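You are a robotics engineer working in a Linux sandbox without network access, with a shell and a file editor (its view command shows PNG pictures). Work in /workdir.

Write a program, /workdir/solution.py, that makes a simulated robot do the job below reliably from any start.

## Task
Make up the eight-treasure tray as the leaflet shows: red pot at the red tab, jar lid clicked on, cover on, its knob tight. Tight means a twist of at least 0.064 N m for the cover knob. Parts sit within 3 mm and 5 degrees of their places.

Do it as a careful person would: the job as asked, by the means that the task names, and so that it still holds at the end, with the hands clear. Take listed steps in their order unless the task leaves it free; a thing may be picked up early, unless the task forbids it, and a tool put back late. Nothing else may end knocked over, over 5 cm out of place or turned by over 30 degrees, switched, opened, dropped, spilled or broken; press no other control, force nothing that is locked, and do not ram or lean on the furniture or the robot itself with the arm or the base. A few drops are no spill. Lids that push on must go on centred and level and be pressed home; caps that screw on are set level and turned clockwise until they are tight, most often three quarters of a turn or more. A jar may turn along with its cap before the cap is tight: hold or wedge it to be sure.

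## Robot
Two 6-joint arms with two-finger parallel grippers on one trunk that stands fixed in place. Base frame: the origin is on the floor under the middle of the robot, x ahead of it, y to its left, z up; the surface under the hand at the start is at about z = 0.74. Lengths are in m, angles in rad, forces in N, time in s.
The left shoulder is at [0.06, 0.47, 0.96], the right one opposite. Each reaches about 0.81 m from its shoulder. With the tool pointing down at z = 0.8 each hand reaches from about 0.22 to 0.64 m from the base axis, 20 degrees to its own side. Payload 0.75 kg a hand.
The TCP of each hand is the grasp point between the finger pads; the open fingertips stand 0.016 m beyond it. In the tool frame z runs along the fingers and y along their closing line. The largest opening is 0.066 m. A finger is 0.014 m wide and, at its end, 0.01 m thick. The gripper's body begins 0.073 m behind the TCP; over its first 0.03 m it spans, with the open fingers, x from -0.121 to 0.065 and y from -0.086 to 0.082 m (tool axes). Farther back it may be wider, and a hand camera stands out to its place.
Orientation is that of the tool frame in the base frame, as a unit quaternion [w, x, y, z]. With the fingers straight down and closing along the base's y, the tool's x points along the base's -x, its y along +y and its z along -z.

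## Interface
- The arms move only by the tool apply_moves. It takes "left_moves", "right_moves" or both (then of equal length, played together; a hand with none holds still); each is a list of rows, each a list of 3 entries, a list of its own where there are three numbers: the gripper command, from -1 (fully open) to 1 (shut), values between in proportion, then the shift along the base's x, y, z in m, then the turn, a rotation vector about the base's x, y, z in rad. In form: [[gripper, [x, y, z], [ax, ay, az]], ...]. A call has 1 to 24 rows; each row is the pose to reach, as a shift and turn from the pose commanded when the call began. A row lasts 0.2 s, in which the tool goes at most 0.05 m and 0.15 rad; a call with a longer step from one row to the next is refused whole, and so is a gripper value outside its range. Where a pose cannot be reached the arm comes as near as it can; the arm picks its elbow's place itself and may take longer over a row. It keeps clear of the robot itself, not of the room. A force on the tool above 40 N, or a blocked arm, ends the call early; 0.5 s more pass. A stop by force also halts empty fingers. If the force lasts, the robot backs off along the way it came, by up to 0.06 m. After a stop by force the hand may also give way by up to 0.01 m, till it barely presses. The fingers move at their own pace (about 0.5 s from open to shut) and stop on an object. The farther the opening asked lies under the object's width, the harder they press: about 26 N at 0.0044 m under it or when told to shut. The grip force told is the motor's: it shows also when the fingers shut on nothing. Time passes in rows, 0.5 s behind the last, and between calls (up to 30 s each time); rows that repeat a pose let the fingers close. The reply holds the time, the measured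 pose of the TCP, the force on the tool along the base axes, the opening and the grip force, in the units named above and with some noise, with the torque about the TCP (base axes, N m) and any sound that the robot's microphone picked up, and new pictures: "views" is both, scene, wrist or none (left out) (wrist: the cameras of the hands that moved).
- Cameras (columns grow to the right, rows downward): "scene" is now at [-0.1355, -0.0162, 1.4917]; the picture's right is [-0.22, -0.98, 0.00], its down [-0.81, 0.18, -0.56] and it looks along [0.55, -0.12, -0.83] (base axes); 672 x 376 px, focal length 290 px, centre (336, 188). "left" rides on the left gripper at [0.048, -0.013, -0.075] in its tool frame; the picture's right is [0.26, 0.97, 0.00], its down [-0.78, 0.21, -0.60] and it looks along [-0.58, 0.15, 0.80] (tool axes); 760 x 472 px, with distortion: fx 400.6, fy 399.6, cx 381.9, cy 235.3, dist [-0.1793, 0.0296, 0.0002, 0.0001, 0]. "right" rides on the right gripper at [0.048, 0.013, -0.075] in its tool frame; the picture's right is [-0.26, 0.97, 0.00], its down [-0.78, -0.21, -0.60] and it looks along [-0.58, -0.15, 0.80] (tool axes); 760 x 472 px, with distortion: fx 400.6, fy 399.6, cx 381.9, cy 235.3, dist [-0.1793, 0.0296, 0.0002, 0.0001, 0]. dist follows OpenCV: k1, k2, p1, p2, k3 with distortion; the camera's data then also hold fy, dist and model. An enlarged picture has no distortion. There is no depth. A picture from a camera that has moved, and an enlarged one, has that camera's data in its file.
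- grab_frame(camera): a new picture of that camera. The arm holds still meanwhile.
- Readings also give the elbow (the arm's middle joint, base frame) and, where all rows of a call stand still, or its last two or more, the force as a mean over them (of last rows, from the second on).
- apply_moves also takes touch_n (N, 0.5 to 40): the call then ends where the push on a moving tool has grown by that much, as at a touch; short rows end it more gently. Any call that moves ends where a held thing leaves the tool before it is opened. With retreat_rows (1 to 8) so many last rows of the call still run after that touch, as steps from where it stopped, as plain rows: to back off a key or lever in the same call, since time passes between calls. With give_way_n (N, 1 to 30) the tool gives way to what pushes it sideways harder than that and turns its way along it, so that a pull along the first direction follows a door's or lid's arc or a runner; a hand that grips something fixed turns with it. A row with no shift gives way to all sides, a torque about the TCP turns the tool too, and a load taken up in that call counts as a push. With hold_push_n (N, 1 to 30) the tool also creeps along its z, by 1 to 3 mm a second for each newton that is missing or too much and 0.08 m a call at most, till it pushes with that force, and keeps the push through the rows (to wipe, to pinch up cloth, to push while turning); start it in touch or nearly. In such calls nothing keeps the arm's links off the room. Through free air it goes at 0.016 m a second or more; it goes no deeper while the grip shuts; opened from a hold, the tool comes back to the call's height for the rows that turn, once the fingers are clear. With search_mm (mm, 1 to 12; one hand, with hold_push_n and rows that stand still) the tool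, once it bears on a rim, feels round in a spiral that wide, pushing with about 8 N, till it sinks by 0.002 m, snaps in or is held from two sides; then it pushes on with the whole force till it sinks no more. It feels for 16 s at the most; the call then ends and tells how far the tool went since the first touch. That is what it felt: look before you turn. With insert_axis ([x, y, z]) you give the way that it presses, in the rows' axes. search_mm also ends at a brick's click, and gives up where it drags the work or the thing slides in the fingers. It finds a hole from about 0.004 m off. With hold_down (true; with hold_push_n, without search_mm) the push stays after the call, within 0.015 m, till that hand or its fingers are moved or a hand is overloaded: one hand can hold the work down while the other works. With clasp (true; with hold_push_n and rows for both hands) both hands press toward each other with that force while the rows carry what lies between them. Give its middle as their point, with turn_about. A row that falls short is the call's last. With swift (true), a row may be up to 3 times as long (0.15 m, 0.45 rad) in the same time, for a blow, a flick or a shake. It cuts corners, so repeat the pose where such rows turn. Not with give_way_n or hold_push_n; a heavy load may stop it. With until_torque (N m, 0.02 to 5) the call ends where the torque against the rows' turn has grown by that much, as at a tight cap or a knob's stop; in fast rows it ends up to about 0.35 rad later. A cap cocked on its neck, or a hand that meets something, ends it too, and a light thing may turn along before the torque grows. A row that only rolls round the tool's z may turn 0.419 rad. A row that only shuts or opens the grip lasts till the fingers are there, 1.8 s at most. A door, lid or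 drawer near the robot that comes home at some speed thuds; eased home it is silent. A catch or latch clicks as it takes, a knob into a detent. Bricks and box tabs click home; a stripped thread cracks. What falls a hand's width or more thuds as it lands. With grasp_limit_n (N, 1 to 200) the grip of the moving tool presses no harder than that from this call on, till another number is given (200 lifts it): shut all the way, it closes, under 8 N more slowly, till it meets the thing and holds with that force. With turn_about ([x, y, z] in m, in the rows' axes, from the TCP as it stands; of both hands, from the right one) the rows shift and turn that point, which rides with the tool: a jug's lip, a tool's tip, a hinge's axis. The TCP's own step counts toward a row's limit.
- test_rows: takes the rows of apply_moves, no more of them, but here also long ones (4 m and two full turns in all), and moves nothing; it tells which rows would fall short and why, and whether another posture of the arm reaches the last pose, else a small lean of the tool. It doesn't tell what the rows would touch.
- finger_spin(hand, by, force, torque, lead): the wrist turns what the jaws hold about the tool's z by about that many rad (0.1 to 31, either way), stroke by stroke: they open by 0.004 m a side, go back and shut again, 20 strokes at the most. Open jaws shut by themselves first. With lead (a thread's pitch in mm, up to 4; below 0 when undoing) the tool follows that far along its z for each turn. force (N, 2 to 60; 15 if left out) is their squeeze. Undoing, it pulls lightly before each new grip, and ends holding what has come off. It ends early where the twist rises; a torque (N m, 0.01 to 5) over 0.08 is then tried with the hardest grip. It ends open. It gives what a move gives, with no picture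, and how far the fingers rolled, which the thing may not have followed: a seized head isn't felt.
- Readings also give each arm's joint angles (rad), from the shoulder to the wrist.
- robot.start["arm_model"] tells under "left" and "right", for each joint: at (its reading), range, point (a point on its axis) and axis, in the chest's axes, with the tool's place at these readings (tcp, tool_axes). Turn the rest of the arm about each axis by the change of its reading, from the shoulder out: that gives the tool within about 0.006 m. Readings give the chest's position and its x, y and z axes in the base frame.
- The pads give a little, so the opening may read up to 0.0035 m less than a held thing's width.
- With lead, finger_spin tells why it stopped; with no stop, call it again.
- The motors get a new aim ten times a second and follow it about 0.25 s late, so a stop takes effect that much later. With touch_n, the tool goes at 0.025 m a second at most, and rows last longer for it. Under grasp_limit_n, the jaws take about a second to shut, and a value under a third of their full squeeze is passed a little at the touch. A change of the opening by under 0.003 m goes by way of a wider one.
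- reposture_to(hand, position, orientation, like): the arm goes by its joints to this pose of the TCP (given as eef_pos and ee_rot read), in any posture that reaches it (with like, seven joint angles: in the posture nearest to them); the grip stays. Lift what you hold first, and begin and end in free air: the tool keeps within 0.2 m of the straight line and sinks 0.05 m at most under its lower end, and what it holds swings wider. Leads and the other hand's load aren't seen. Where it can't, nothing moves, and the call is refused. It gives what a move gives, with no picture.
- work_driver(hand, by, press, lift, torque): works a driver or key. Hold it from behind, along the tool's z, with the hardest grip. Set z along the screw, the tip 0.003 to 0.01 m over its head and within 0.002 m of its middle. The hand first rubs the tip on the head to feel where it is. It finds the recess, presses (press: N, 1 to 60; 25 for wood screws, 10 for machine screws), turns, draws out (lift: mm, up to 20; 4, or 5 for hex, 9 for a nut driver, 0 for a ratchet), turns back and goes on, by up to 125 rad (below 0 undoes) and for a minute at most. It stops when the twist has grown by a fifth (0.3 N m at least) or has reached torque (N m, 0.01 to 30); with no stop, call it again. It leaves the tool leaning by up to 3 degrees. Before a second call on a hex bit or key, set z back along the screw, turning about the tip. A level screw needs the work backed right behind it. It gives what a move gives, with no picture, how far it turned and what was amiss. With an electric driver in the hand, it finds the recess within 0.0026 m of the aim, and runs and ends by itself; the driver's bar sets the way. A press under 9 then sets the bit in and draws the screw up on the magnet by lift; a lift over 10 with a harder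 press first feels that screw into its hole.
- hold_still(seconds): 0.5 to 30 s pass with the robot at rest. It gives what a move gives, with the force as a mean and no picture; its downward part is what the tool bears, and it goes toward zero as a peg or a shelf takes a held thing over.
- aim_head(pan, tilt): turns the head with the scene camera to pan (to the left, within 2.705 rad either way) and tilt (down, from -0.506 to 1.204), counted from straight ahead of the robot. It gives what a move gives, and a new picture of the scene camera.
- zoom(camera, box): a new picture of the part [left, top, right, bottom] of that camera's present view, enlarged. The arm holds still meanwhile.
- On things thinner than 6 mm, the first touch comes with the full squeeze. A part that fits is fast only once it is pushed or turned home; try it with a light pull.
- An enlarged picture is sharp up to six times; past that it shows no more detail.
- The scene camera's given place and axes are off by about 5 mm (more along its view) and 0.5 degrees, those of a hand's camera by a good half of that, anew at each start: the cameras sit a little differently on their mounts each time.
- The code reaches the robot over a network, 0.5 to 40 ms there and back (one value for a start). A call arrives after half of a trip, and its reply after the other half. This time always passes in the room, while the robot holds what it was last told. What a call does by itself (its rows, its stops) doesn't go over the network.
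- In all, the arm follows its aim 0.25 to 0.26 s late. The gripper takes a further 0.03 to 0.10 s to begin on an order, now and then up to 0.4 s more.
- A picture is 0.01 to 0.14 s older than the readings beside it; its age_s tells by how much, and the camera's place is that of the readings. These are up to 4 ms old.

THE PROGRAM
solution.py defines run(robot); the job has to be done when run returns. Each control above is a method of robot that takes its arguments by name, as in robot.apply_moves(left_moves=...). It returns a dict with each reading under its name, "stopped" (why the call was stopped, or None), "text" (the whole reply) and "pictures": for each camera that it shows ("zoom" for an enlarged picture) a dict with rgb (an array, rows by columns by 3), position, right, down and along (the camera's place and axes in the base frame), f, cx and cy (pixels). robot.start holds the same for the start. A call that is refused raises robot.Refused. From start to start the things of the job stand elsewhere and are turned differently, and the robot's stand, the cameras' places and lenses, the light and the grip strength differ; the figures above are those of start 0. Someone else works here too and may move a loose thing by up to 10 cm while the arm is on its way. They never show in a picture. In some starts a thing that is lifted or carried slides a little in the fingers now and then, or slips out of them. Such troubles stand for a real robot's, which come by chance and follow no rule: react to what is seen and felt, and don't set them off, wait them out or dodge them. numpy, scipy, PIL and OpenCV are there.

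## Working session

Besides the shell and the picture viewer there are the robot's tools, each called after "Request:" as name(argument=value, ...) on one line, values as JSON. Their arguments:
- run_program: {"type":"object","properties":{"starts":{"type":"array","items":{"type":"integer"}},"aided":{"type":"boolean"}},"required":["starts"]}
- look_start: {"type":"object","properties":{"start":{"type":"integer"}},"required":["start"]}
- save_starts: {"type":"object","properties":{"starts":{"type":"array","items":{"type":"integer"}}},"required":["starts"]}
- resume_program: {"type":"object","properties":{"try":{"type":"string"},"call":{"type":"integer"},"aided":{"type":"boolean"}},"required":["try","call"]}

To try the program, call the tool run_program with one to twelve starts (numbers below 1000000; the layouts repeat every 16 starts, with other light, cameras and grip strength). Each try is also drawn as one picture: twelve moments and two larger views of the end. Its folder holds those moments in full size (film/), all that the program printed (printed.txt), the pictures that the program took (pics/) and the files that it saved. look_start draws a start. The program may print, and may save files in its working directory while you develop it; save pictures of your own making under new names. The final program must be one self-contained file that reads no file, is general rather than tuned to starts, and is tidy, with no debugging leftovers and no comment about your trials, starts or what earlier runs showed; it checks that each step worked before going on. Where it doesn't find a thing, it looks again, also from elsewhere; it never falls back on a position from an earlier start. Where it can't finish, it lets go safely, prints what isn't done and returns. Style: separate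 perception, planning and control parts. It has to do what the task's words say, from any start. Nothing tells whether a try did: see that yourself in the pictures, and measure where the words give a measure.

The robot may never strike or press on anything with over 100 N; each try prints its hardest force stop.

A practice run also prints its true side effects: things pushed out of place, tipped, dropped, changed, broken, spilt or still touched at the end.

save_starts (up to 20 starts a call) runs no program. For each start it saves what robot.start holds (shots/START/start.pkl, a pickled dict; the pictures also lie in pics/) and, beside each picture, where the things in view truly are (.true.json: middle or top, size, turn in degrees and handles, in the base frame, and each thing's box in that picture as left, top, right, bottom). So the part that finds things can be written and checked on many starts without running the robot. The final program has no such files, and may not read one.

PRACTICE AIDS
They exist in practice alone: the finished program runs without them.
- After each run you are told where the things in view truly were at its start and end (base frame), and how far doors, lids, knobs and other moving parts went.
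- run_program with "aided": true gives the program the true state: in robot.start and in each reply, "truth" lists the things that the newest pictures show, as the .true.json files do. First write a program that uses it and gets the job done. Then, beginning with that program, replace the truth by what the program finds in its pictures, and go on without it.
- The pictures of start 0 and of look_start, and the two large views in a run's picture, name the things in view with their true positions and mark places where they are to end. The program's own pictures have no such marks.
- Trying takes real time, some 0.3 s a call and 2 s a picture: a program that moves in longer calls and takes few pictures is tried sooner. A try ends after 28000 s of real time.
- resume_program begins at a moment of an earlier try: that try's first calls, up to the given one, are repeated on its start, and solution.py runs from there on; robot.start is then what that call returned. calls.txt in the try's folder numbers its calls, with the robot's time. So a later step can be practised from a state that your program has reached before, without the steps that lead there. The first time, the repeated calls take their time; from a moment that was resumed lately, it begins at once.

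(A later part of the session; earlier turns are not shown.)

```bash
cd /workdir && cat src/30_planner.py src/40_arm.py
```

```text
# ======================================================================================================
# Planning: grips, routes and paths
# ======================================================================================================

class Site:
    """The heights, over the table, of what stands on it: the given things and anything foreign."""

    CELL = 0.002

    def __init__(self, things, foreign):
        heights = np.zeros(table_grid(self.CELL).shape[:2], np.float32)
        solids = [carry(thing.pose, solid.corners) for thing in things for solid in thing.shape.solids + thing.shape.glass]
        for corners in sorted(solids, key=lambda corners: corners[:, 2].max()):
            self.draw(heights, corners, corners[:, 2].max() - TABLE_Z)
        foreign = cv2.resize(foreign, heights.shape[::-1], interpolation=cv2.INTER_NEAREST)
        self.taken = (heights > 0) | (foreign > 0.012)
        self.tight, self.roomy, self.foreign = self.grown(heights, 0.003), self.grown(heights, 0.012), self.grown(foreign, 0.01)

    @classmethod
    def draw(cls, image, corners, value):
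        cells = np.round((corners[:, :2] - WORK_AREA[0]) / cls.CELL)[:, ::-1].astype(np.int32)
        cv2.fillConvexPoly(image, cv2.convexHull(cells), float(value))

    def grown(self, heights, margin):
        size = 2 * round(margin / self.CELL) + 1
        return cv2.dilate(np.where(heights > 0, heights + margin, -0.002), cv2.getStructuringElement(cv2.MORPH_ELLIPSE, (size, size)))

    def cells(self, x, y):
        return tuple(np.clip(((values - low) / self.CELL + 0.5).astype(int), 0, size - 1)
                     for values, low, size in zip((x, y), WORK_AREA[0], self.taken.shape))

    def depths(self, poses, points):
        """For each pose, how deep the points reach into the things (with a tight and a roomy margin) and into
        anything foreign; below 0 they are clear."""
        depths = []
        for part in np.array_split(poses, 1 + len(poses) // 2000):
            x, y, z = np.moveaxis(part[:, :3] @ np.c_[points, np.ones(len(points))].T, 1, 0)
            cells = self.cells(x, y)
            depths.append([(heights[cells] + TABLE_Z - z).max(axis=1) for heights in (self.tight, self.roomy, self.foreign)])
        return np.hstack(depths)


class Leg:
    """One pick and place: the arm, the tool's pose in the thing's frame and the width that it grips. The thing goes to
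    `spot` on the table or, without one, to its place in the tray, turned by `turn`."""

    def __init__(self, thing, arm, grip, width, spot=None, turn=0.0):
        self.thing, self.arm, self.grip, self.width, self.spot, self.turn = thing, arm, grip, width, spot, turn
        self.gap = min(WIDEST_GAP, width + 2 * thing.handle.play)


class Planner:
    """Chooses arms, grips and paths. A grip has an azimuth, and a lean about the line along which the fingers close;
    leaning outward lengthens the reach."""

    AZIMUTHS, LEANS = np.arange(24) * 15 * DEG, np.arange(-20, 51, 5) * DEG
    SPOT_COST = 2.5

    def __init__(self, kit, arms, eyes):
        self.kit, self.arms, self.eyes = kit, arms, eyes
        self.bench = np.zeros(table_grid(Site.CELL).shape[:2], np.uint8)

    def mark_bench(self):
        """Things may be put down on the part of the table where they stand now."""
        Site.draw(self.bench, np.vstack([thing.corners() for thing in self.kit.found()]), 1)
        self.bench = cv2.dilate(self.bench, np.ones((17, 41)))

    def site_without(self, thing):
        return Site([other for other in self.kit.found() if other is not thing], self.eyes.foreign)

    def grips(self, handle):
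        """The tool's poses in the thing's frame, by azimuth and lean, and the width at each azimuth (nan: no grip)."""
        def grip(azimuth, lean):
            rotation = rot_z(azimuth) @ rot_y(-lean) @ DOWN
            return pose_of(handle.place + (0.004 * np.cos(lean) + 0.005 * abs(np.sin(lean))) * UP - rotation @ PAD, rotation)

        widths = np.full(len(self.AZIMUTHS), np.nan)
        widths[::len(widths) // len(handle.widths)] = handle.widths
        return np.array([[grip(azimuth, lean) for lean in self.LEANS] for azimuth in self.AZIMUTHS]), widths

    @staticmethod
    def strain(arm, tools):
        """How awkward tool poses, and those a little above them, are for an arm; infinite where it can't take them."""
        cost = 0.6 * (np.arccos(np.clip(-tools[..., 2, 2], -1, 1)) / (45 * DEG)) ** 2
        for height in (0.0, 0.04):
            joints = arm.calibration.joints_for(raised(tools, height))
            cost = cost + (0.5 * ramp(joints[..., 1], 1.03, 1.19) ** 2 + 0.5 * ramp(joints[..., 2], 0.9, 0.53) ** 2
                           + 0.5 * ramp(joints[..., 4], 0.7, 0.35) ** 2 + 0.25 * joints[..., 3] ** 2 + 0.02 * joints[..., 5] ** 2)
            cost = np.where(arm.chain.leeway(joints) < 0, np.inf, cost)
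        return cost

    def costs(self, arm, tools, gap, site, allowed=True):
        """The strain of tool poses, with more for coming near anything."""
        costs = np.where(allowed, self.strain(arm, tools), np.inf)
        possible = np.isfinite(costs)
        if possible.any():
            tight, roomy, foreign = site.depths(tools[possible], hand_points(round(gap, 3)))
            costs[possible] += np.where(tight > 0, np.inf, ramp(roomy, 0, 0.012) + 50 * np.maximum(foreign, 0))
        return costs

    def route(self, thing, place, kept_free=None):
        """The first leg of the easiest way of a thing to a place: straight there, or to a spot where it can be gripped
        anew, by either hand. With `kept_free`, the corners of an area, it goes to a spot outside that area."""
        site, (grips, widths), gap = self.site_without(thing), self.grips(thing.handle), thing.handle.widest_gap
        turns = np.arange(0, 2 * np.pi - 0.01, thing.period or self.AZIMUTHS[1])
        goals, allowed = np.array([turned(place, turn) for turn in turns]), np.isfinite(widths)[:, None]
        fetch = np.array([self.costs(arm, thing.pose @ grips, gap, site, allowed) for arm in self.arms])
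        deliver = np.array([self.costs(arm, goals[:, None, None] @ grips, gap, site, allowed) for arm in self.arms])
        options = []
        if kept_free is None:
            swing = np.abs(wrapped(turns + yaw_of(place) - yaw_of(thing.pose)))
            totals = fetch[:, None] + deliver + 0.05 * swing[:, None, None]
            options = [(cost, Leg(thing, self.arms[k], grips[a, n], widths[a], turn=turns[t]), goals[t])
                       for cost, (k, t, a, n) in cheapest(totals, 40)]
            options = [next((option for option in options if self.can_carry(*option[1:])), (np.inf, None, None))]
        if not options or options[0][0] > self.SPOT_COST + 0.5:
            options += self.detours(thing, site, fetch, deliver.min(axis=1), kept_free)
        for _, leg, goal in sorted(options, key=lambda option: option[0]):
            if leg and self.can_carry(leg, goal):
                return leg
        raise Trouble(f"no way found to bring the {thing.name} to its place")

    def detours(self, thing, site, fetch, deliver, kept_free):
        """Ways by a spot on the table, as (cost, first leg, spot)."""
        handle, (grips, widths) = thing.handle, self.grips(thing.handle)
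        under_handle = pose_of(handle.place * [-1, -1, 0])
        places, room = self.spots(thing, site, kept_free)
        if not len(places):
            return []
        tools = np.array([standing(place, 0) @ under_handle for place in places])[:, None, None] @ grips
        stay = np.array([self.costs(arm, tools, handle.widest_gap, site) for arm in self.arms])
        options = []
        for y, yaw in enumerate(self.AZIMUTHS):
            there = np.roll(stay, -y, axis=2)
            onward = (there + deliver[:, None]).min(axis=(0, 2, 3)) + room[:, y] + self.SPOT_COST
            for cost, (k, s, a, n) in cheapest(there + fetch[:, None] + onward[:, None, None], 4):
                spot = standing(places[s], yaw) @ under_handle
                options.append((cost, Leg(thing, self.arms[k], grips[a, n], widths[a], spot), spot))
        return options

    def refuge(self, arm):
        """The leg that ends with an arm's load on a free spot near by."""
        thing, grip = arm.load, inverse(arm.hold)
        site, under_handle = self.site_without(thing), pose_of(thing.handle.place * [-1, -1, 0])
        places, room = self.spots(thing, site, None)
        spots = np.array([[standing(place, yaw) @ under_handle for yaw in self.AZIMUTHS] for place in places]).reshape(*room.shape, 4, 4)
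        costs = self.costs(arm, spots @ grip, thing.handle.widest_gap, site, np.isfinite(room)) + room
        for _, index in cheapest(costs + 2 * np.linalg.norm(places - arm.tool[:2, 3], axis=1)[:, None], 1):
            return Leg(thing, arm, grip, arm.gap, spots[index])
        raise Trouble(f"no free spot for the {thing.name}")

    def spots(self, thing, site, kept_free):
        """Free places for a thing's handle, and the cost of the room that it has there in each azimuth."""
        free = (self.bench > 0) & ~site.taken
        free = free.astype(np.uint8)
        if kept_free is not None:
            Site.draw(free, kept_free, 0)
        distance = cv2.distanceTransform(free, cv2.DIST_L2, 5) * Site.CELL
        base = (thing.base_points() - thing.handle.place)[:, :2]
        wanted = np.zeros_like(free, bool)
        wanted[::14, ::14] = True
        wanted[::2, ::2] |= (distance == cv2.dilate(distance, np.ones((5, 5))))[::2, ::2]
        places = table_grid(Site.CELL)[wanted & (distance > 0.5 * np.linalg.norm(base, axis=1).max())][:, :2]
        turned_base = np.array([base @ rot_z(yaw)[:2, :2].T for yaw in self.AZIMUTHS])
        room = distance[site.cells(*np.moveaxis(places[:, None, None] + turned_base, -1, 0))].min(axis=2)
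        usable = room.max(axis=1, initial=0) > 0.006
        return places[usable], np.where(room > 0.006, 1.5 * ramp(room, 0.02, 0.006), np.inf)[usable]

    def can_carry(self, leg, goal):
        ends = leg.arm.calibration.joints_for(raised(np.array([leg.thing.pose, goal]) @ leg.grip, 0.05))
        return self.level_path(leg.arm, *ends)[1] < 15 * DEG

    @staticmethod
    def level_path(arm, start, end):
        """Joint angles from one posture to another that keep a load as level as the wrist allows, and the most that the
        load tips on the way."""
        plain = np.linspace(start, end, 25)
        poses = np.array([arm.chain.pose(joints) for joints in plain])
        up = unit(np.linspace(poses[0, 2, :3], poses[-1, 2, :3], len(poses)))
        tips = np.cross(np.einsum("nij,nj->ni", poses[:, :3, :3], up), UP)
        for share in (1.0, 0.7, 0.4):
            path = arm.chain.solve(np.array([twisted(pose, np.r_[0, 0, 0, share * tip], pose[:3, 3] - Chain.HAND * pose[:3, 2])
                                             for pose, tip in zip(poses, tips)]))
            path[:, :3] = plain[:, :3]
            if path[:, 4].min() > 0.3 and np.abs(np.diff(path, axis=0)).max() < 0.4 and np.abs(path).max() < 3.05:
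                return path, (1 - share) * np.linalg.norm(tips, axis=1).max()
        return plain, np.linalg.norm(tips, axis=1).max()

    def path(self, arm, goal):
        """Runs of joint angles by which the tool goes up as far as needed, over everything on the way, and down to a pose."""
        site, start, points = self.site_without(arm.load), arm.tool, self.bulk(arm)
        level = max(min(start[2, 3], goal[2, 3]), *(self.over_everything(pose, points) for pose in (start, goal)))
        for _ in range(12):
            rise, fall = (arm.chain.within_reach(arm.calibration.joints_for(np.array(
                [raised(pose, share * max(0, level - pose[2, 3])) for share in np.linspace(0, 1, 6)]))) for pose in (start, goal))
            across = self.level_path(arm, rise[-1], fall[-1])[0] if arm.load else np.linspace(rise[-1], fall[-1], 25)
            depth = site.depths(np.array([arm.calibration.true_pose(joints) for joints in across]), points)[1:].max()
            if depth < 0 or level > TABLE_Z + 0.25:
                break
            level += depth + 0.006
        return [run for run in (rise, across, fall[::-1]) if np.abs(run[0] - run[-1]).max() > 0.005]

    @staticmethod
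    def over_everything(tool, points):
        """The tool's height at which the points clear any loose thing, wherever it may have been put."""
        return TABLE_Z + COVER_STUD + 0.008 - (points @ tool[2, :3]).min()

    @staticmethod
    def bulk(arm):
        """Points spread over the hand and the underside of its load, in the tool frame."""
        points = hand_points(round(max(arm.gap, arm.wanted_gap), 2))
        return np.vstack([points, carry(arm.hold, arm.load.base_points())]) if arm.load else points

    def viewpoint(self, arm, tool):
        """A free pose, drawn back from a tool pose, from which the hand's camera sees what is to be gripped there."""
        view = tool @ pose_of([0.015, 0, -0.065])
        points = self.bulk(arm)
        return raised(view, max(0.0, self.site_without(None).depths(view[None], points)[1, 0], self.over_everything(view, points) - view[2, 3]))

    def tray_shift(self, home):
        """A shift of the tray that brings all its places within easy reach and leaves it close to its home, and the things
        in its way."""
        kit, filled, tools, options = self.kit, [self.kit.tray], [], []
        for thing in kit.sequence:
            (grips, widths), place = self.grips(thing.handle), kit.place_of(thing)
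            poses = place @ grips[np.isfinite(widths)].reshape(-1, 4, 4)
            tight, roomy, _ = Site(filled, 0 * self.eyes.foreign).depths(poses, hand_points(round(thing.handle.widest_gap, 3)))
            tools.append((poses[tight < 0], ramp(roomy[tight < 0], 0, 0.012)))
            filled.append(Body(place, thing.shape))
        for shift in box(*[0.006 * np.arange(-10, 11)] * 2, (0,)):
            away = length(kit.tray.pose[:3, 3] + shift - home)
            if away < 0.061 or not shift.any():
                worst = max(min((self.strain(arm, shifted(poses, shift)) + near).min() for arm in self.arms) for poses, near in tools)
                outline = cv2.convexHull(self.swept(shift)[:, :2].astype(np.float32))
                in_way = [thing for thing in kit.found()[1:] if shift.any() and cv2.intersectConvexConvex(outline, footprint(thing))[0] > 0]
                options.append((min(worst, 20) + 0.5 * shift.any() + 15 * length(shift) + 0.8 * len(in_way) + 3 * (away > 0.044), shift, in_way))
        return min(options, key=lambda option: option[0])[1:]

    def swept(self, shift):
        """Corners of the area that the tray and its tab take up while they are shifted."""
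        corners = carry(self.kit.tray.pose, np.vstack([octagon(0.1215, 0), box((0.137,), (-0.02, 0.02), (0,))]))
        return np.vstack([corners, corners + shift])

    def drag(self, shift):
        """The leg that shifts the empty tray, gripped by one of the walls across the way."""
        tray, site, options = self.kit.tray, self.site_without(self.kit.tray), []
        grips, widths = self.grips(tray.handle)
        for wall in np.arange(8) * np.pi / 4:
            poses = pose_of(rotation=rot_z(wall)) @ grips[np.isfinite(widths)]
            slant = length(np.cross(turned(tray.pose, wall)[:3, 1], unit(shift)))
            for arm in self.arms:
                costs = sum(self.costs(arm, shifted(tray.pose, way) @ poses, tray.handle.widest_gap, site) for way in (0 * shift, shift))
                options += [(cost + 2 * slant, Leg(tray, arm, poses[index], widths[0], shifted(tray.pose, shift)))
                            for cost, index in cheapest(costs, 1)]
        if not options:
            raise Trouble("no wall of the tray is within reach")
        return min(options, key=lambda option: option[0])[1]

    def press(self, thing):
        """The leg that brings the nearly shut fingertips onto the middle of a thing's top."""
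        grips = self.grips(Handle((0, 0, thing.height), [0.0] * 24, 0.006))[0]
        costs = np.array([self.costs(arm, thing.pose @ grips, 0.012, self.site_without(thing)) for arm in self.arms])
        for _, (k, a, n) in cheapest(costs, 1):
            return Leg(thing, self.arms[k], grips[a, n], 0.0)
        raise Trouble(f"the {thing.name} is out of reach")

    def strokes(self, knob):
        """The leg by which the knob on its stud is gripped for a stroke, and how far the hand can turn it from there."""
        (grips, widths), site, options = self.grips(knob.handle), self.site_without(knob), []
        for arm in self.arms:
            costs = self.costs(arm, knob.pose @ grips, knob.handle.widest_gap, site)
            for count in range(2, 11):
                worst = np.max([np.roll(costs, k, axis=0) for k in range(count + 1)], axis=0)
                options += [(cost + 2.5 / count, Leg(knob, arm, grips[index], widths[0]), self.AZIMUTHS[count])
                            for cost, index in cheapest(worst, 1)]
        if not options:
            raise Trouble(f"the {knob.name} is out of reach")
        return min(options, key=lambda option: option[0])[1:]


def cheapest(costs, count):
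    """The lowest finite entries of an array, as (cost, index)."""
    flat = costs.ravel()
    best = np.argpartition(flat, min(count, len(flat) - 1))[:count]
    return [(flat[k], np.unravel_index(k, costs.shape)) for k in best[np.argsort(flat[best])] if np.isfinite(flat[k])]


# ======================================================================================================
# Control: the link to the robot, and its arms
# ======================================================================================================

class Link:
    """The robot and its newest readings."""

    def __init__(self, robot):
        self.robot, self.readings, self.sounds = robot, dict(robot.start), []

    def call(self, control, **arguments):
        try:
            reply = getattr(self.robot, control)(**arguments)
        except self.robot.Refused as refusal:
            raise Trouble(f"the robot refused {control}: {refusal}") from refusal
        self.readings.update(reply)
        self.sounds += [line[len("heard:"):].strip() for line in reply["text"].splitlines() if line.startswith("heard:")]
        return reply


class Arm:
    """One arm. Its soft joints sag and stick, so each command leads the joint angles that are wanted.

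    `tool` is the true pose of the tool, `aim` the pose last commanded, `load` the thing in the hand and `hold` that
    thing's pose in the tool frame.
    """

    STIFFNESS = np.array([43.0, 265, 227, 18, 37, 10])  # N m / rad
    BREAKAWAY = np.array([0.001, 0.0015, 0.002, 0.002, 0.002, 0.002])  # a shorter way gets only a part of the lead

    def __init__(self, link, side):
        self.link, self.side, self.sign = link, side, 1 if side == "left" else -1
        self.chain = Chain(side, link.readings)
        self.calibration = Calibration(self.chain)
        self.aim = self.chain.pose(self.joints)
        self.mount = inverse(self.aim) @ camera_pose(link.readings["pictures"][side])
        self.rest = self.chain.solve(pose_of([0.3, 0.56 * self.sign, 1.03], rot_z(0.36 * self.sign) @ DOWN))
        self.wanted_gap, self.bias = WIDEST_GAP, np.zeros(6)
        self.load = self.hold = None

    def reading(self, name):
        return self.link.readings[f"{self.side}_{name}"]

    @property
    def joints(self):
        """The joint angles, with the digits that their readings lack taken from the position of the tool."""
        joints = self.chain.from_reading(self.reading("joint angles"))
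        jacobian = self.chain.jacobian(joints)[:3]
        miss = self.reading("eef_pos") - self.chain.pose(joints)[:3, 3]
        return joints + jacobian.T @ np.linalg.solve(jacobian @ jacobian.T + 0.02 * np.eye(3), miss)

    @property
    def tool(self):
        return self.calibration.true_pose(self.joints)

    @property
    def gap(self):
        return max(0.0, self.reading("finger_gap"))

    @property
    def holding(self):
        return self.load is not None and self.gap > 0.002

    def lead(self, joints, senses, force):
        """How far the command must lie beyond the joints for them to get there, moving in these senses."""
        points, axes, pose = self.chain.links(joints)
        outreach = length((points[3] - points[0])[:2]) - 0.45
        levers = axes @ np.cross(pose[:3, 2], -UP)
        sag = np.array([0, -0.0193 - 0.045 * outreach, -0.0082, -0.019 * levers[3], -0.0095 * levers[4], 0])
        friction = np.array([0.0053, 0.0127 + 0.02 * outreach, 0.0088, 0.0024, 0.0036, 0.0056])
        return sag + senses * friction + np.cross(axes, pose[:3, 3] - points) @ force / self.STIFFNESS

    def command(self, poses, **options):
        """Sends poses as rows, adding rows where a step would be too long."""
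        rows, grip = [self.aim], float(np.clip(1 - 2 * self.wanted_gap / WIDEST_GAP, -1, 1))
        for pose in poses:
            start, step = rows[-1], twist_between(rows[-1], pose)
            count = int(max(length(step[:3]) / 0.048, length(step[3:]) / 0.145)) + 1
            rows += [twisted(start, step * (k + 1) / count, start[:3, 3]) for k in range(count)]
        for first in range(1, len(rows), 24):
            twists = [twist_between(self.aim, pose) for pose in rows[first:first + 24]]
            moves = {f"{self.side}_moves": [[grip, twist[:3].tolist(), twist[3:].tolist()] for twist in twists]}
            reply = self.link.call("apply_moves", views="none", **moves, **options)
            self.aim = rows[first:first + 24][-1]
            if reply["stopped"]:
                self.aim = self.chain.pose(self.joints + self.lead(self.joints, 0, np.zeros(3)))
                raise Trouble(f"the {self.side} arm was stopped: {reply['stopped']}")

    def follow(self, path, speed, force=np.zeros(3), free=True):
        """Moves along a path of joint angles, easing in and out. In free air it learns from what is left of the way."""
        path = np.vstack([self.joints, self.chain.within_reach(path)])
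        places = np.array([self.chain.pose(joints)[:3, 3] for joints in path])
        steps = np.maximum(np.linalg.norm(np.diff(places, axis=0), axis=1), 0.25 * np.abs(np.diff(path, axis=0)).max(axis=1))
        way = np.r_[0, np.cumsum(steps + 1e-9)]
        count = int(way[-1] / (0.2 * speed)) + 2
        shares = np.linspace(0, 1, count + 1)[1:]
        marks = way[-1] * (shares - 0.1 * np.sin(2 * np.pi * shares))
        previous, senses, poses = path[0], np.zeros(6), []
        for joints in np.stack([np.interp(marks, way, angles) for angles in path.T], axis=1):
            previous, senses = joints, np.clip(senses + (joints - previous) / self.BREAKAWAY, -1, 1)
            pose = self.chain.pose(joints + self.lead(joints, senses, force))
            poses.append(twisted(pose, self.bias, pose[:3, 3]))
        self.command(poses)
        if free:
            left = self.chain.jacobian(path[-1]) @ ((path[-1] - self.joints) * (np.abs(senses) > 0.99))
            self.bias += 0.4 * left / max(1.0, length(left[:3]) / 0.008, length(left[3:]) / 0.03)

    def go(self, pose, speed=0.04, **options):
        """Moves the tool straight to a true pose."""
        start, step = self.tool, twist_between(self.tool, pose)
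        line = np.array([twisted(start, share * step, start[:3, 3]) for share in np.linspace(0, 1, 9)[1:]])
        self.follow(self.calibration.joints_for(line), speed, **options)

    def miss(self, pose):
        """How far the tool is from a pose, sideways; height and turn count less."""
        step = twist_between(self.tool, pose)
        return length(step * [1, 1, 0.4, 0.04, 0.04, 0.04])

    def settle(self, pose, tolerance=0.001, tries=4):
        for _ in range(tries):
            if self.miss(pose) < tolerance:
                break
            self.go(pose)

    def swing_to(self, joints):
        """Goes to a posture by the robot's own planning, after which the commanded pose is known."""
        pose = self.chain.pose(joints)
        x, y, z, w = Rotation.from_matrix(pose[:3, :3]).as_quat()
        self.link.call("reposture_to", hand=self.side, position=pose[:3, 3].tolist(), orientation=[w, x, y, z],
                       like=self.chain.as_reading(joints).tolist())
        self.aim, self.bias = pose, np.zeros(6)

    def twist(self):
        """The clockwise twist that the wrist bears, its own friction included, as a mean over some readings."""
        torques = [self.link.call("hold_still", seconds=0.5)[f"{self.side}_torque"] for _ in range(5)]
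        return -np.mean(torques, axis=0) @ self.tool[:3, 2]

    def set_gap(self, gap, **options):
        self.wanted_gap = gap
        self.command([self.aim] * 2, **options)
```

```bash
cd /workdir && cat src/50_skills.py src/60_job.py
```

```text
# ======================================================================================================
# Control: skills
# ======================================================================================================

class Hands:
    """Moves the arms about, grips things and sets them down, always by what the hand's camera shows."""

    LIGHT_GRIP, FIRM_GRIP = 10, 19  # N
    TIGHT_TWIST = 0.11  # N m; well over what is asked, as the reading is coarse
    SHORT_TURN = 6 * DEG

    def __init__(self, kit, arms, eyes, planner):
        self.kit, self.arms, self.eyes, self.planner = kit, arms, eyes, planner
        self.working = None

    def travel(self, arm, pose):
        if self.working is not arm:
            self.park()
            self.working = arm
        for run_of_joints in self.planner.path(arm, pose):
            arm.follow(run_of_joints, 0.12 if arm.load else 0.22)

    def park(self):
        if self.working:
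            self.travel(self.working, self.working.calibration.true_pose(self.working.rest))
            self.working = None

    def look_over(self, arm, x, y):
        """Looks down on the table with a hand's camera, by which the arm also learns where it is."""
        self.travel(arm, pose_of([x, y, TABLE_Z + 0.2], DOWN))
        self.eyes.look(arm)

    def sight(self, arm, thing, glance=False):
        """Looks at a thing that may have moved a little, and makes sure that nothing round it has been put elsewhere."""
        amiss = self.eyes.look(arm, thing)
        if thing.placed:
            thing.placed = thing not in amiss and self.kit.sits(thing)
            if not thing.placed:
                raise Trouble(f"the {thing.name} does not sit in its place")
            self.kit.seat(thing)
        moved = self.eyes.glance(thing.pose[:3, 3]) if glance or amiss else []
        if moved:
            raise Changed(f"the {moved[0].name} has been moved")
        if thing in amiss:
            raise Trouble(f"the {thing.name} is not where it should be")
        if thing.askew and self.kit.sits(thing):
            self.kit.seat(thing)
            raise Changed(f"the {thing.name} has settled into its place")

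    def reach(self, leg):
        """Brings the open fingers round a thing's handle."""
        arm, thing = leg.arm, leg.thing
        arm.wanted_gap = leg.gap
        self.travel(arm, self.planner.viewpoint(arm, thing.pose @ leg.grip))
        self.sight(arm, thing, glance=True)
        arm.go(raised(thing.pose @ leg.grip, thing.clearance() + 0.004), 0.06)
        self.sight(arm, thing)
        arm.settle(raised(thing.pose @ leg.grip, thing.clearance()), 0.0012)
        arm.go(thing.pose @ leg.grip, 0.03)
        self.close_in(leg)

    def close_in(self, leg):
        leg.arm.settle(leg.thing.pose @ leg.grip, 0.0012, 2)
        if leg.arm.miss(leg.thing.pose @ leg.grip) > 0.0035:
            raise Trouble(f"the fingers did not get round the {leg.thing.name}")

    def grip(self, leg, squeeze=200):
        arm, thing = leg.arm, leg.thing
        arm.set_gap(0.0, grasp_limit_n=squeeze)
        if not max(0.001, leg.width - 0.004) < arm.gap < leg.width + 0.003:
            raise Trouble(f"the fingers shut to {arm.gap * 1000:.1f} mm on the {thing.name}")

    def take(self, leg):
        arm, thing = leg.arm, leg.thing
        self.reach(leg)
        self.grip(leg)
        arm.load, arm.hold = thing, inverse(arm.tool) @ thing.pose
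        arm.hold[1, 3] -= carry(arm.hold, carry(leg.grip, PAD))[1]
        self.eyes.look(arm)

    def let_go(self, leg):
        """Opens the fingers, draws them back and looks where the thing has come to rest."""
        arm, thing = leg.arm, leg.thing
        held, arm.load = arm.tool @ arm.hold, None
        arm.set_gap(leg.gap)
        thing.pose = pose_of([*held[:2, 3], self.goal_of(leg)[2, 3]], rot_z(yaw_of(held)))
        thing.placed = leg.spot is None
        self.draw_back(leg)

    def draw_back(self, leg):
        arm, tool = leg.arm, leg.arm.tool
        arm.go(raised(tool, leg.thing.clearance() + 0.002), 0.04)
        arm.go(self.planner.viewpoint(arm, tool), 0.08)
        self.sight(arm, leg.thing)

    def goal_of(self, leg):
        return turned(self.kit.place_of(leg.thing), leg.turn) if leg.spot is None else leg.spot

    def over(self, leg, height, offset=(0, 0, 0)):
        """The tool's pose that holds the load at a height over its goal, with an offset along the load's axes."""
        return raised(self.goal_of(leg), height) @ pose_of(offset) @ inverse(leg.arm.hold)

    def height_of(self, leg):
        return leg.arm.tool[2, 3] - self.over(leg, 0)[2, 3]

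    def carry_over(self, leg, height):
        """Lifts the load and carries it to a height over its goal."""
        leg.arm.go(raised(leg.arm.tool, 0.015), 0.04)
        self.travel(leg.arm, self.over(leg, height))
        self.sight_load(leg)

    def sight_load(self, leg):
        if not leg.arm.holding:
            raise Trouble(f"the {leg.thing.name} has slipped out of the fingers")
        if leg.spot is not None:
            self.eyes.look(leg.arm)
        else:
            for thing in set(self.eyes.look(leg.arm, self.kit.tray)) & {leg.thing, self.kit.tray}:
                raise Trouble(f"the {thing.name} is not where it should be")

    def move_to_spot(self, leg):
        self.take(leg)
        self.put_down(leg)

    def put_down(self, leg):
        self.carry_over(leg, 0.06)
        leg.arm.go(self.over(leg, 0.012), 0.06)
        leg.arm.go(self.over(leg, -0.002), 0.02, free=False)
        self.let_go(leg)

    def move_into_tray(self, leg):
        self.take(leg)
        self.carry_over(leg, leg.thing.depth + 0.022)
        self.lower_in(leg)
        self.let_go(leg)

    def lower_in(self, leg):
        """Lowers the load into its place. Where it catches on an edge it is worked round a little, or lifted again."""
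        arm, thing = leg.arm, leg.thing
        inward = np.array([0.0015, 0, 0]) * (thing in self.kit.pots)
        for _ in range(3):
            arm.go(self.over(leg, thing.depth + 0.008, inward))
            self.sight_load(leg)
            arm.settle(self.over(leg, thing.depth + 0.005, inward), 0.0008)
            arm.go(self.over(leg, max(0, thing.depth - 0.006), inward / 2), 0.02, free=False)
            arm.go(self.over(leg, -0.002), 0.02, free=False)
            if self.height_of(leg) > 0.003:
                circle = [self.over(leg, self.height_of(leg) - 0.004, offset) for offset in ring(0.002, 0, 8)]
                arm.follow(arm.calibration.joints_for(np.array(circle + [self.over(leg, -0.002)])), 0.008, free=False)
            if self.height_of(leg) < 0.004:
                return
        raise Trouble(f"the {thing.name} does not go down into its place")

    def drag_tray(self, leg):
        self.take(leg)
        for _ in range(3):
            leg.arm.go(leg.spot @ inverse(leg.arm.hold), 0.02, free=False)
        self.let_go(leg)

    def press_lid(self, leg):
        """Presses the middle of the lid with the shut fingertips, harder and harder, until it is heard to snap."""
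        arm, lid, sounds = leg.arm, leg.thing, self.eyes.link.sounds
        arm.wanted_gap = 0.012
        self.travel(arm, raised(lid.pose @ leg.grip, 0.012))
        self.sight(arm, lid)
        arm.settle(raised(lid.pose @ leg.grip, 0.005), 0.0012)
        arm.go(raised(lid.pose @ leg.grip, -0.002), 0.02, free=False)
        touch = arm.tool
        for force in range(6, 31, 4):
            if "snap" not in sounds:
                arm.go(touch, force=-force * UP, free=False)
        arm.go(raised(touch, 0.02), 0.04, free=False)
        if "snap" not in sounds:
            raise Trouble("the jar lid does not click")

    def turn(self, leg, angle, speed, force=0.0):
        """Turns the hand clockwise about the upright through the thing that it is to grip, following the thread."""
        arm, start = leg.arm, leg.arm.tool
        middle, sink = carry(start, inverse(leg.grip)[:3, 3]), THREAD_PITCH / (2 * np.pi) * UP
        arc = [twisted(start, np.r_[-sink * turn, -UP * turn], middle) for turn in np.linspace(0, angle, 31)]
        arm.follow(arm.calibration.joints_for(np.array(arc)), speed, -force * UP, free=False)

    def turn_back(self, leg):
        """Opens the fingers and brings them round the knob to the beginning of a stroke."""
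        arm, knob = leg.arm, leg.thing
        arm.set_gap(leg.gap)
        angle = (yaw_of(knob.pose @ leg.grip @ inverse(arm.tool)) + 0.5) % (2 * np.pi) - 0.5
        arc = [turned(knob.pose, -turn) @ leg.grip for turn in np.linspace(angle, 0, 31)]
        arm.follow(arm.calibration.joints_for(np.array(arc)), 0.2)
        self.sight(arm, knob)
        self.close_in(leg)

    def run_down(self, leg, swing):
        """Runs the knob down its stud, with a grip so light that the fingers slip once it is seated."""
        turns_left = 2 * THREAD_LENGTH / THREAD_PITCH
        while turns_left > 0:
            self.grip(leg, self.LIGHT_GRIP)
            self.turn(leg, swing, 0.12, force=1.5)
            self.turn_back(leg)
            if self.kit.knob_travel() > THREAD_LENGTH - 1.5 * THREAD_PITCH:
                turns_left = min(turns_left, 1.5)
            turns_left -= swing / (2 * np.pi)
        if self.kit.knob_travel() < THREAD_LENGTH - 2 * THREAD_PITCH:
            raise Trouble("the cover knob does not run down its stud")

    def twists(self, leg, swing):
        """Turns the hand in short steps, and gives the twist in the wrist after each."""
        for _ in range(round(swing / self.SHORT_TURN)):
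            self.turn(leg, self.SHORT_TURN, 0.05, force=1.5 * (leg.arm.wanted_gap == 0))
            yield leg.arm.twist()

    def tighten(self, leg, swing):
        """Turns the knob with a firm grip until the wrist feels it tight, in two grips running. The grip stays light
        enough to slip before the tray turns along."""
        friction, felt = np.mean(list(self.twists(leg, 3 * self.SHORT_TURN))), 0
        for squeeze in np.linspace(self.FIRM_GRIP, 1.5 * self.FIRM_GRIP, 12):
            self.turn_back(leg)
            if felt == 2:
                return
            self.grip(leg, squeeze)
            felt = felt + 1 if any(twist - friction > self.TIGHT_TWIST for twist in self.twists(leg, min(swing, 60 * DEG))) else 0
        raise Trouble("the cover knob does not get tight")

    def screw_on(self, leg, swing):
        self.reach(leg)
        if self.kit.knob_travel() < THREAD_LENGTH - THREAD_PITCH:
            self.run_down(leg, swing)
        self.tighten(leg, swing)
        self.draw_back(leg)

    def get_clear(self):
        """After a trouble: puts down what the working hand still holds, lets go and parks the arm."""
        arm = self.working
        if arm is None:
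            return
        if arm.load and not arm.holding:
            arm.load.pose = None
        if not arm.holding or arm.load is self.kit.tray:
            arm.load = None
            arm.set_gap(min(WIDEST_GAP, arm.gap + 0.016))
        arm.go(raised(arm.tool, max(0.0, TABLE_Z + 0.13 - arm.tool[2, 3])), 0.06, free=False)
        arm.swing_to(arm.chain.within_reach(arm.joints))
        if arm.load:
            self.put_down(self.planner.refuge(arm))
        self.park()


# ======================================================================================================
# The job
# ======================================================================================================

Step = collections.namedtuple("Step", "words done action")


class Job:
    """Works through the leaflet's steps. After a trouble it clears the hands, looks over the table afresh and goes on
    with the first step that is not done."""

    MOST_TRIES = 10

    def __init__(self, robot):
        self.link, self.kit = Link(robot), Kit()
        self.arms = [Arm(self.link, side) for side in ("left", "right")]
        self.eyes = Eyes(self.link, self.kit)
        self.planner = Planner(self.kit, self.arms, self.eyes)
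        self.hands = Hands(self.kit, self.arms, self.eyes, self.planner)
        self.tray_home = None
        self.ready = self.tray_in_reach = self.knob_tight = False

    def steps(self):
        kit = self.kit
        yield Step("look over the table", self.ready, self.get_ready)
        yield Step("find the tray", kit.tray.pose is not None, functools.partial(self.search, kit.tray))
        yield Step("bring the tray within reach", self.tray_in_reach, self.shift_tray)
        for thing in kit.sequence:
            yield Step(f"find the {thing.name}", thing.pose is not None, functools.partial(self.search, thing))
            yield Step(f"put the {thing.name} in its place", thing.placed, functools.partial(self.bring, thing))
            if thing is kit.lid:
                yield Step("click the jar lid on", "snap" in self.link.sounds, self.click_lid)
        yield Step("tighten the cover knob", self.knob_tight, self.tighten_knob)
        yield Step("take the hands away", self.hands.working is None, self.hands.park)

    def steps_left(self):
        return [step for step in self.steps() if not step.done]

    def work(self):
        tries = collections.Counter()
        while self.steps_left():
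            step = self.steps_left()[0]
            tries[step.words] += 1
            if tries[step.words] > self.MOST_TRIES:
                break
            try:
                step.action()
            except Changed as news:
                print(f"Planning anew: {news}.")
            except Trouble as trouble:
                print(f"Could not {step.words}: {trouble}.")
                self.recover()

    def recover(self):
        for _ in range(3):
            try:
                self.hands.get_clear()
                if self.ready:
                    self.eyes.survey()
                return
            except Trouble as trouble:
                print(f"Could not clear the hands: {trouble}.")

    def get_ready(self):
        """Takes the arms out of the head's view, finds the things, and lets each arm learn where it is."""
        for arm in self.arms:
            arm.swing_to(arm.rest)
        for arm in self.arms:
            for roll in (0.6, -0.6, 1.2, -1.2, 0.0):
                if self.eyes.find_mount(arm):
                    break
                arm.swing_to(arm.rest + [0, 0, 0, 0, -0.3, roll])
        self.eyes.aim_head(0, 0.9)
        self.eyes.survey()
        if not self.kit.found():
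            raise Trouble("nothing of the job is to be seen")
        self.planner.mark_bench()
        middle = np.mean([thing.pose[1, 3] for thing in self.kit.found()])
        for arm in self.arms:
            self.hands.look_over(arm, 0.36, middle / 2 + 0.16 * arm.sign)
        self.ready = True

    def search(self, thing):
        """Looks for a thing again with the head, and then with each hand from several places."""
        self.hands.park()
        self.eyes.survey()
        for arm, x, y in itertools.product(self.arms, (0.3, 0.42), (0.08, 0.24, 0.4)):
            if thing.pose is None:
                self.hands.look_over(arm, x, y * arm.sign)
                self.eyes.find([thing], [self.eyes.hand_view])
        if thing.pose is None:
            raise Trouble("it is nowhere to be seen")

    def shift_tray(self):
        if self.tray_home is None:
            self.tray_home = self.kit.tray.pose[:3, 3]
        shift, in_way = self.planner.tray_shift(self.tray_home)
        for thing in in_way:
            self.hands.move_to_spot(self.planner.route(thing, shifted(self.kit.place_of(thing), shift), self.planner.swept(shift)))
        if shift.any():
            self.hands.drag_tray(self.planner.drag(shift))
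        self.tray_in_reach = True

    def bring(self, thing):
        """Brings a thing to its place, or to a spot from which it can be brought there."""
        leg = self.planner.route(thing, self.kit.place_of(thing))
        if leg.spot is None:
            self.hands.move_into_tray(leg)
        else:
            self.hands.move_to_spot(leg)

    def click_lid(self):
        self.hands.press_lid(self.planner.press(self.kit.lid))

    def tighten_knob(self):
        self.hands.screw_on(*self.planner.strokes(self.kit.knob))
        self.knob_tight = True


def run(robot):
    job = Job(robot)
    job.work()
    if job.steps_left():
        job.recover()
        print("Not done: " + "; ".join(step.words for step in job.steps_left()) + ".")
    else:
        print("The tray is made up and its knob is tight.")
```

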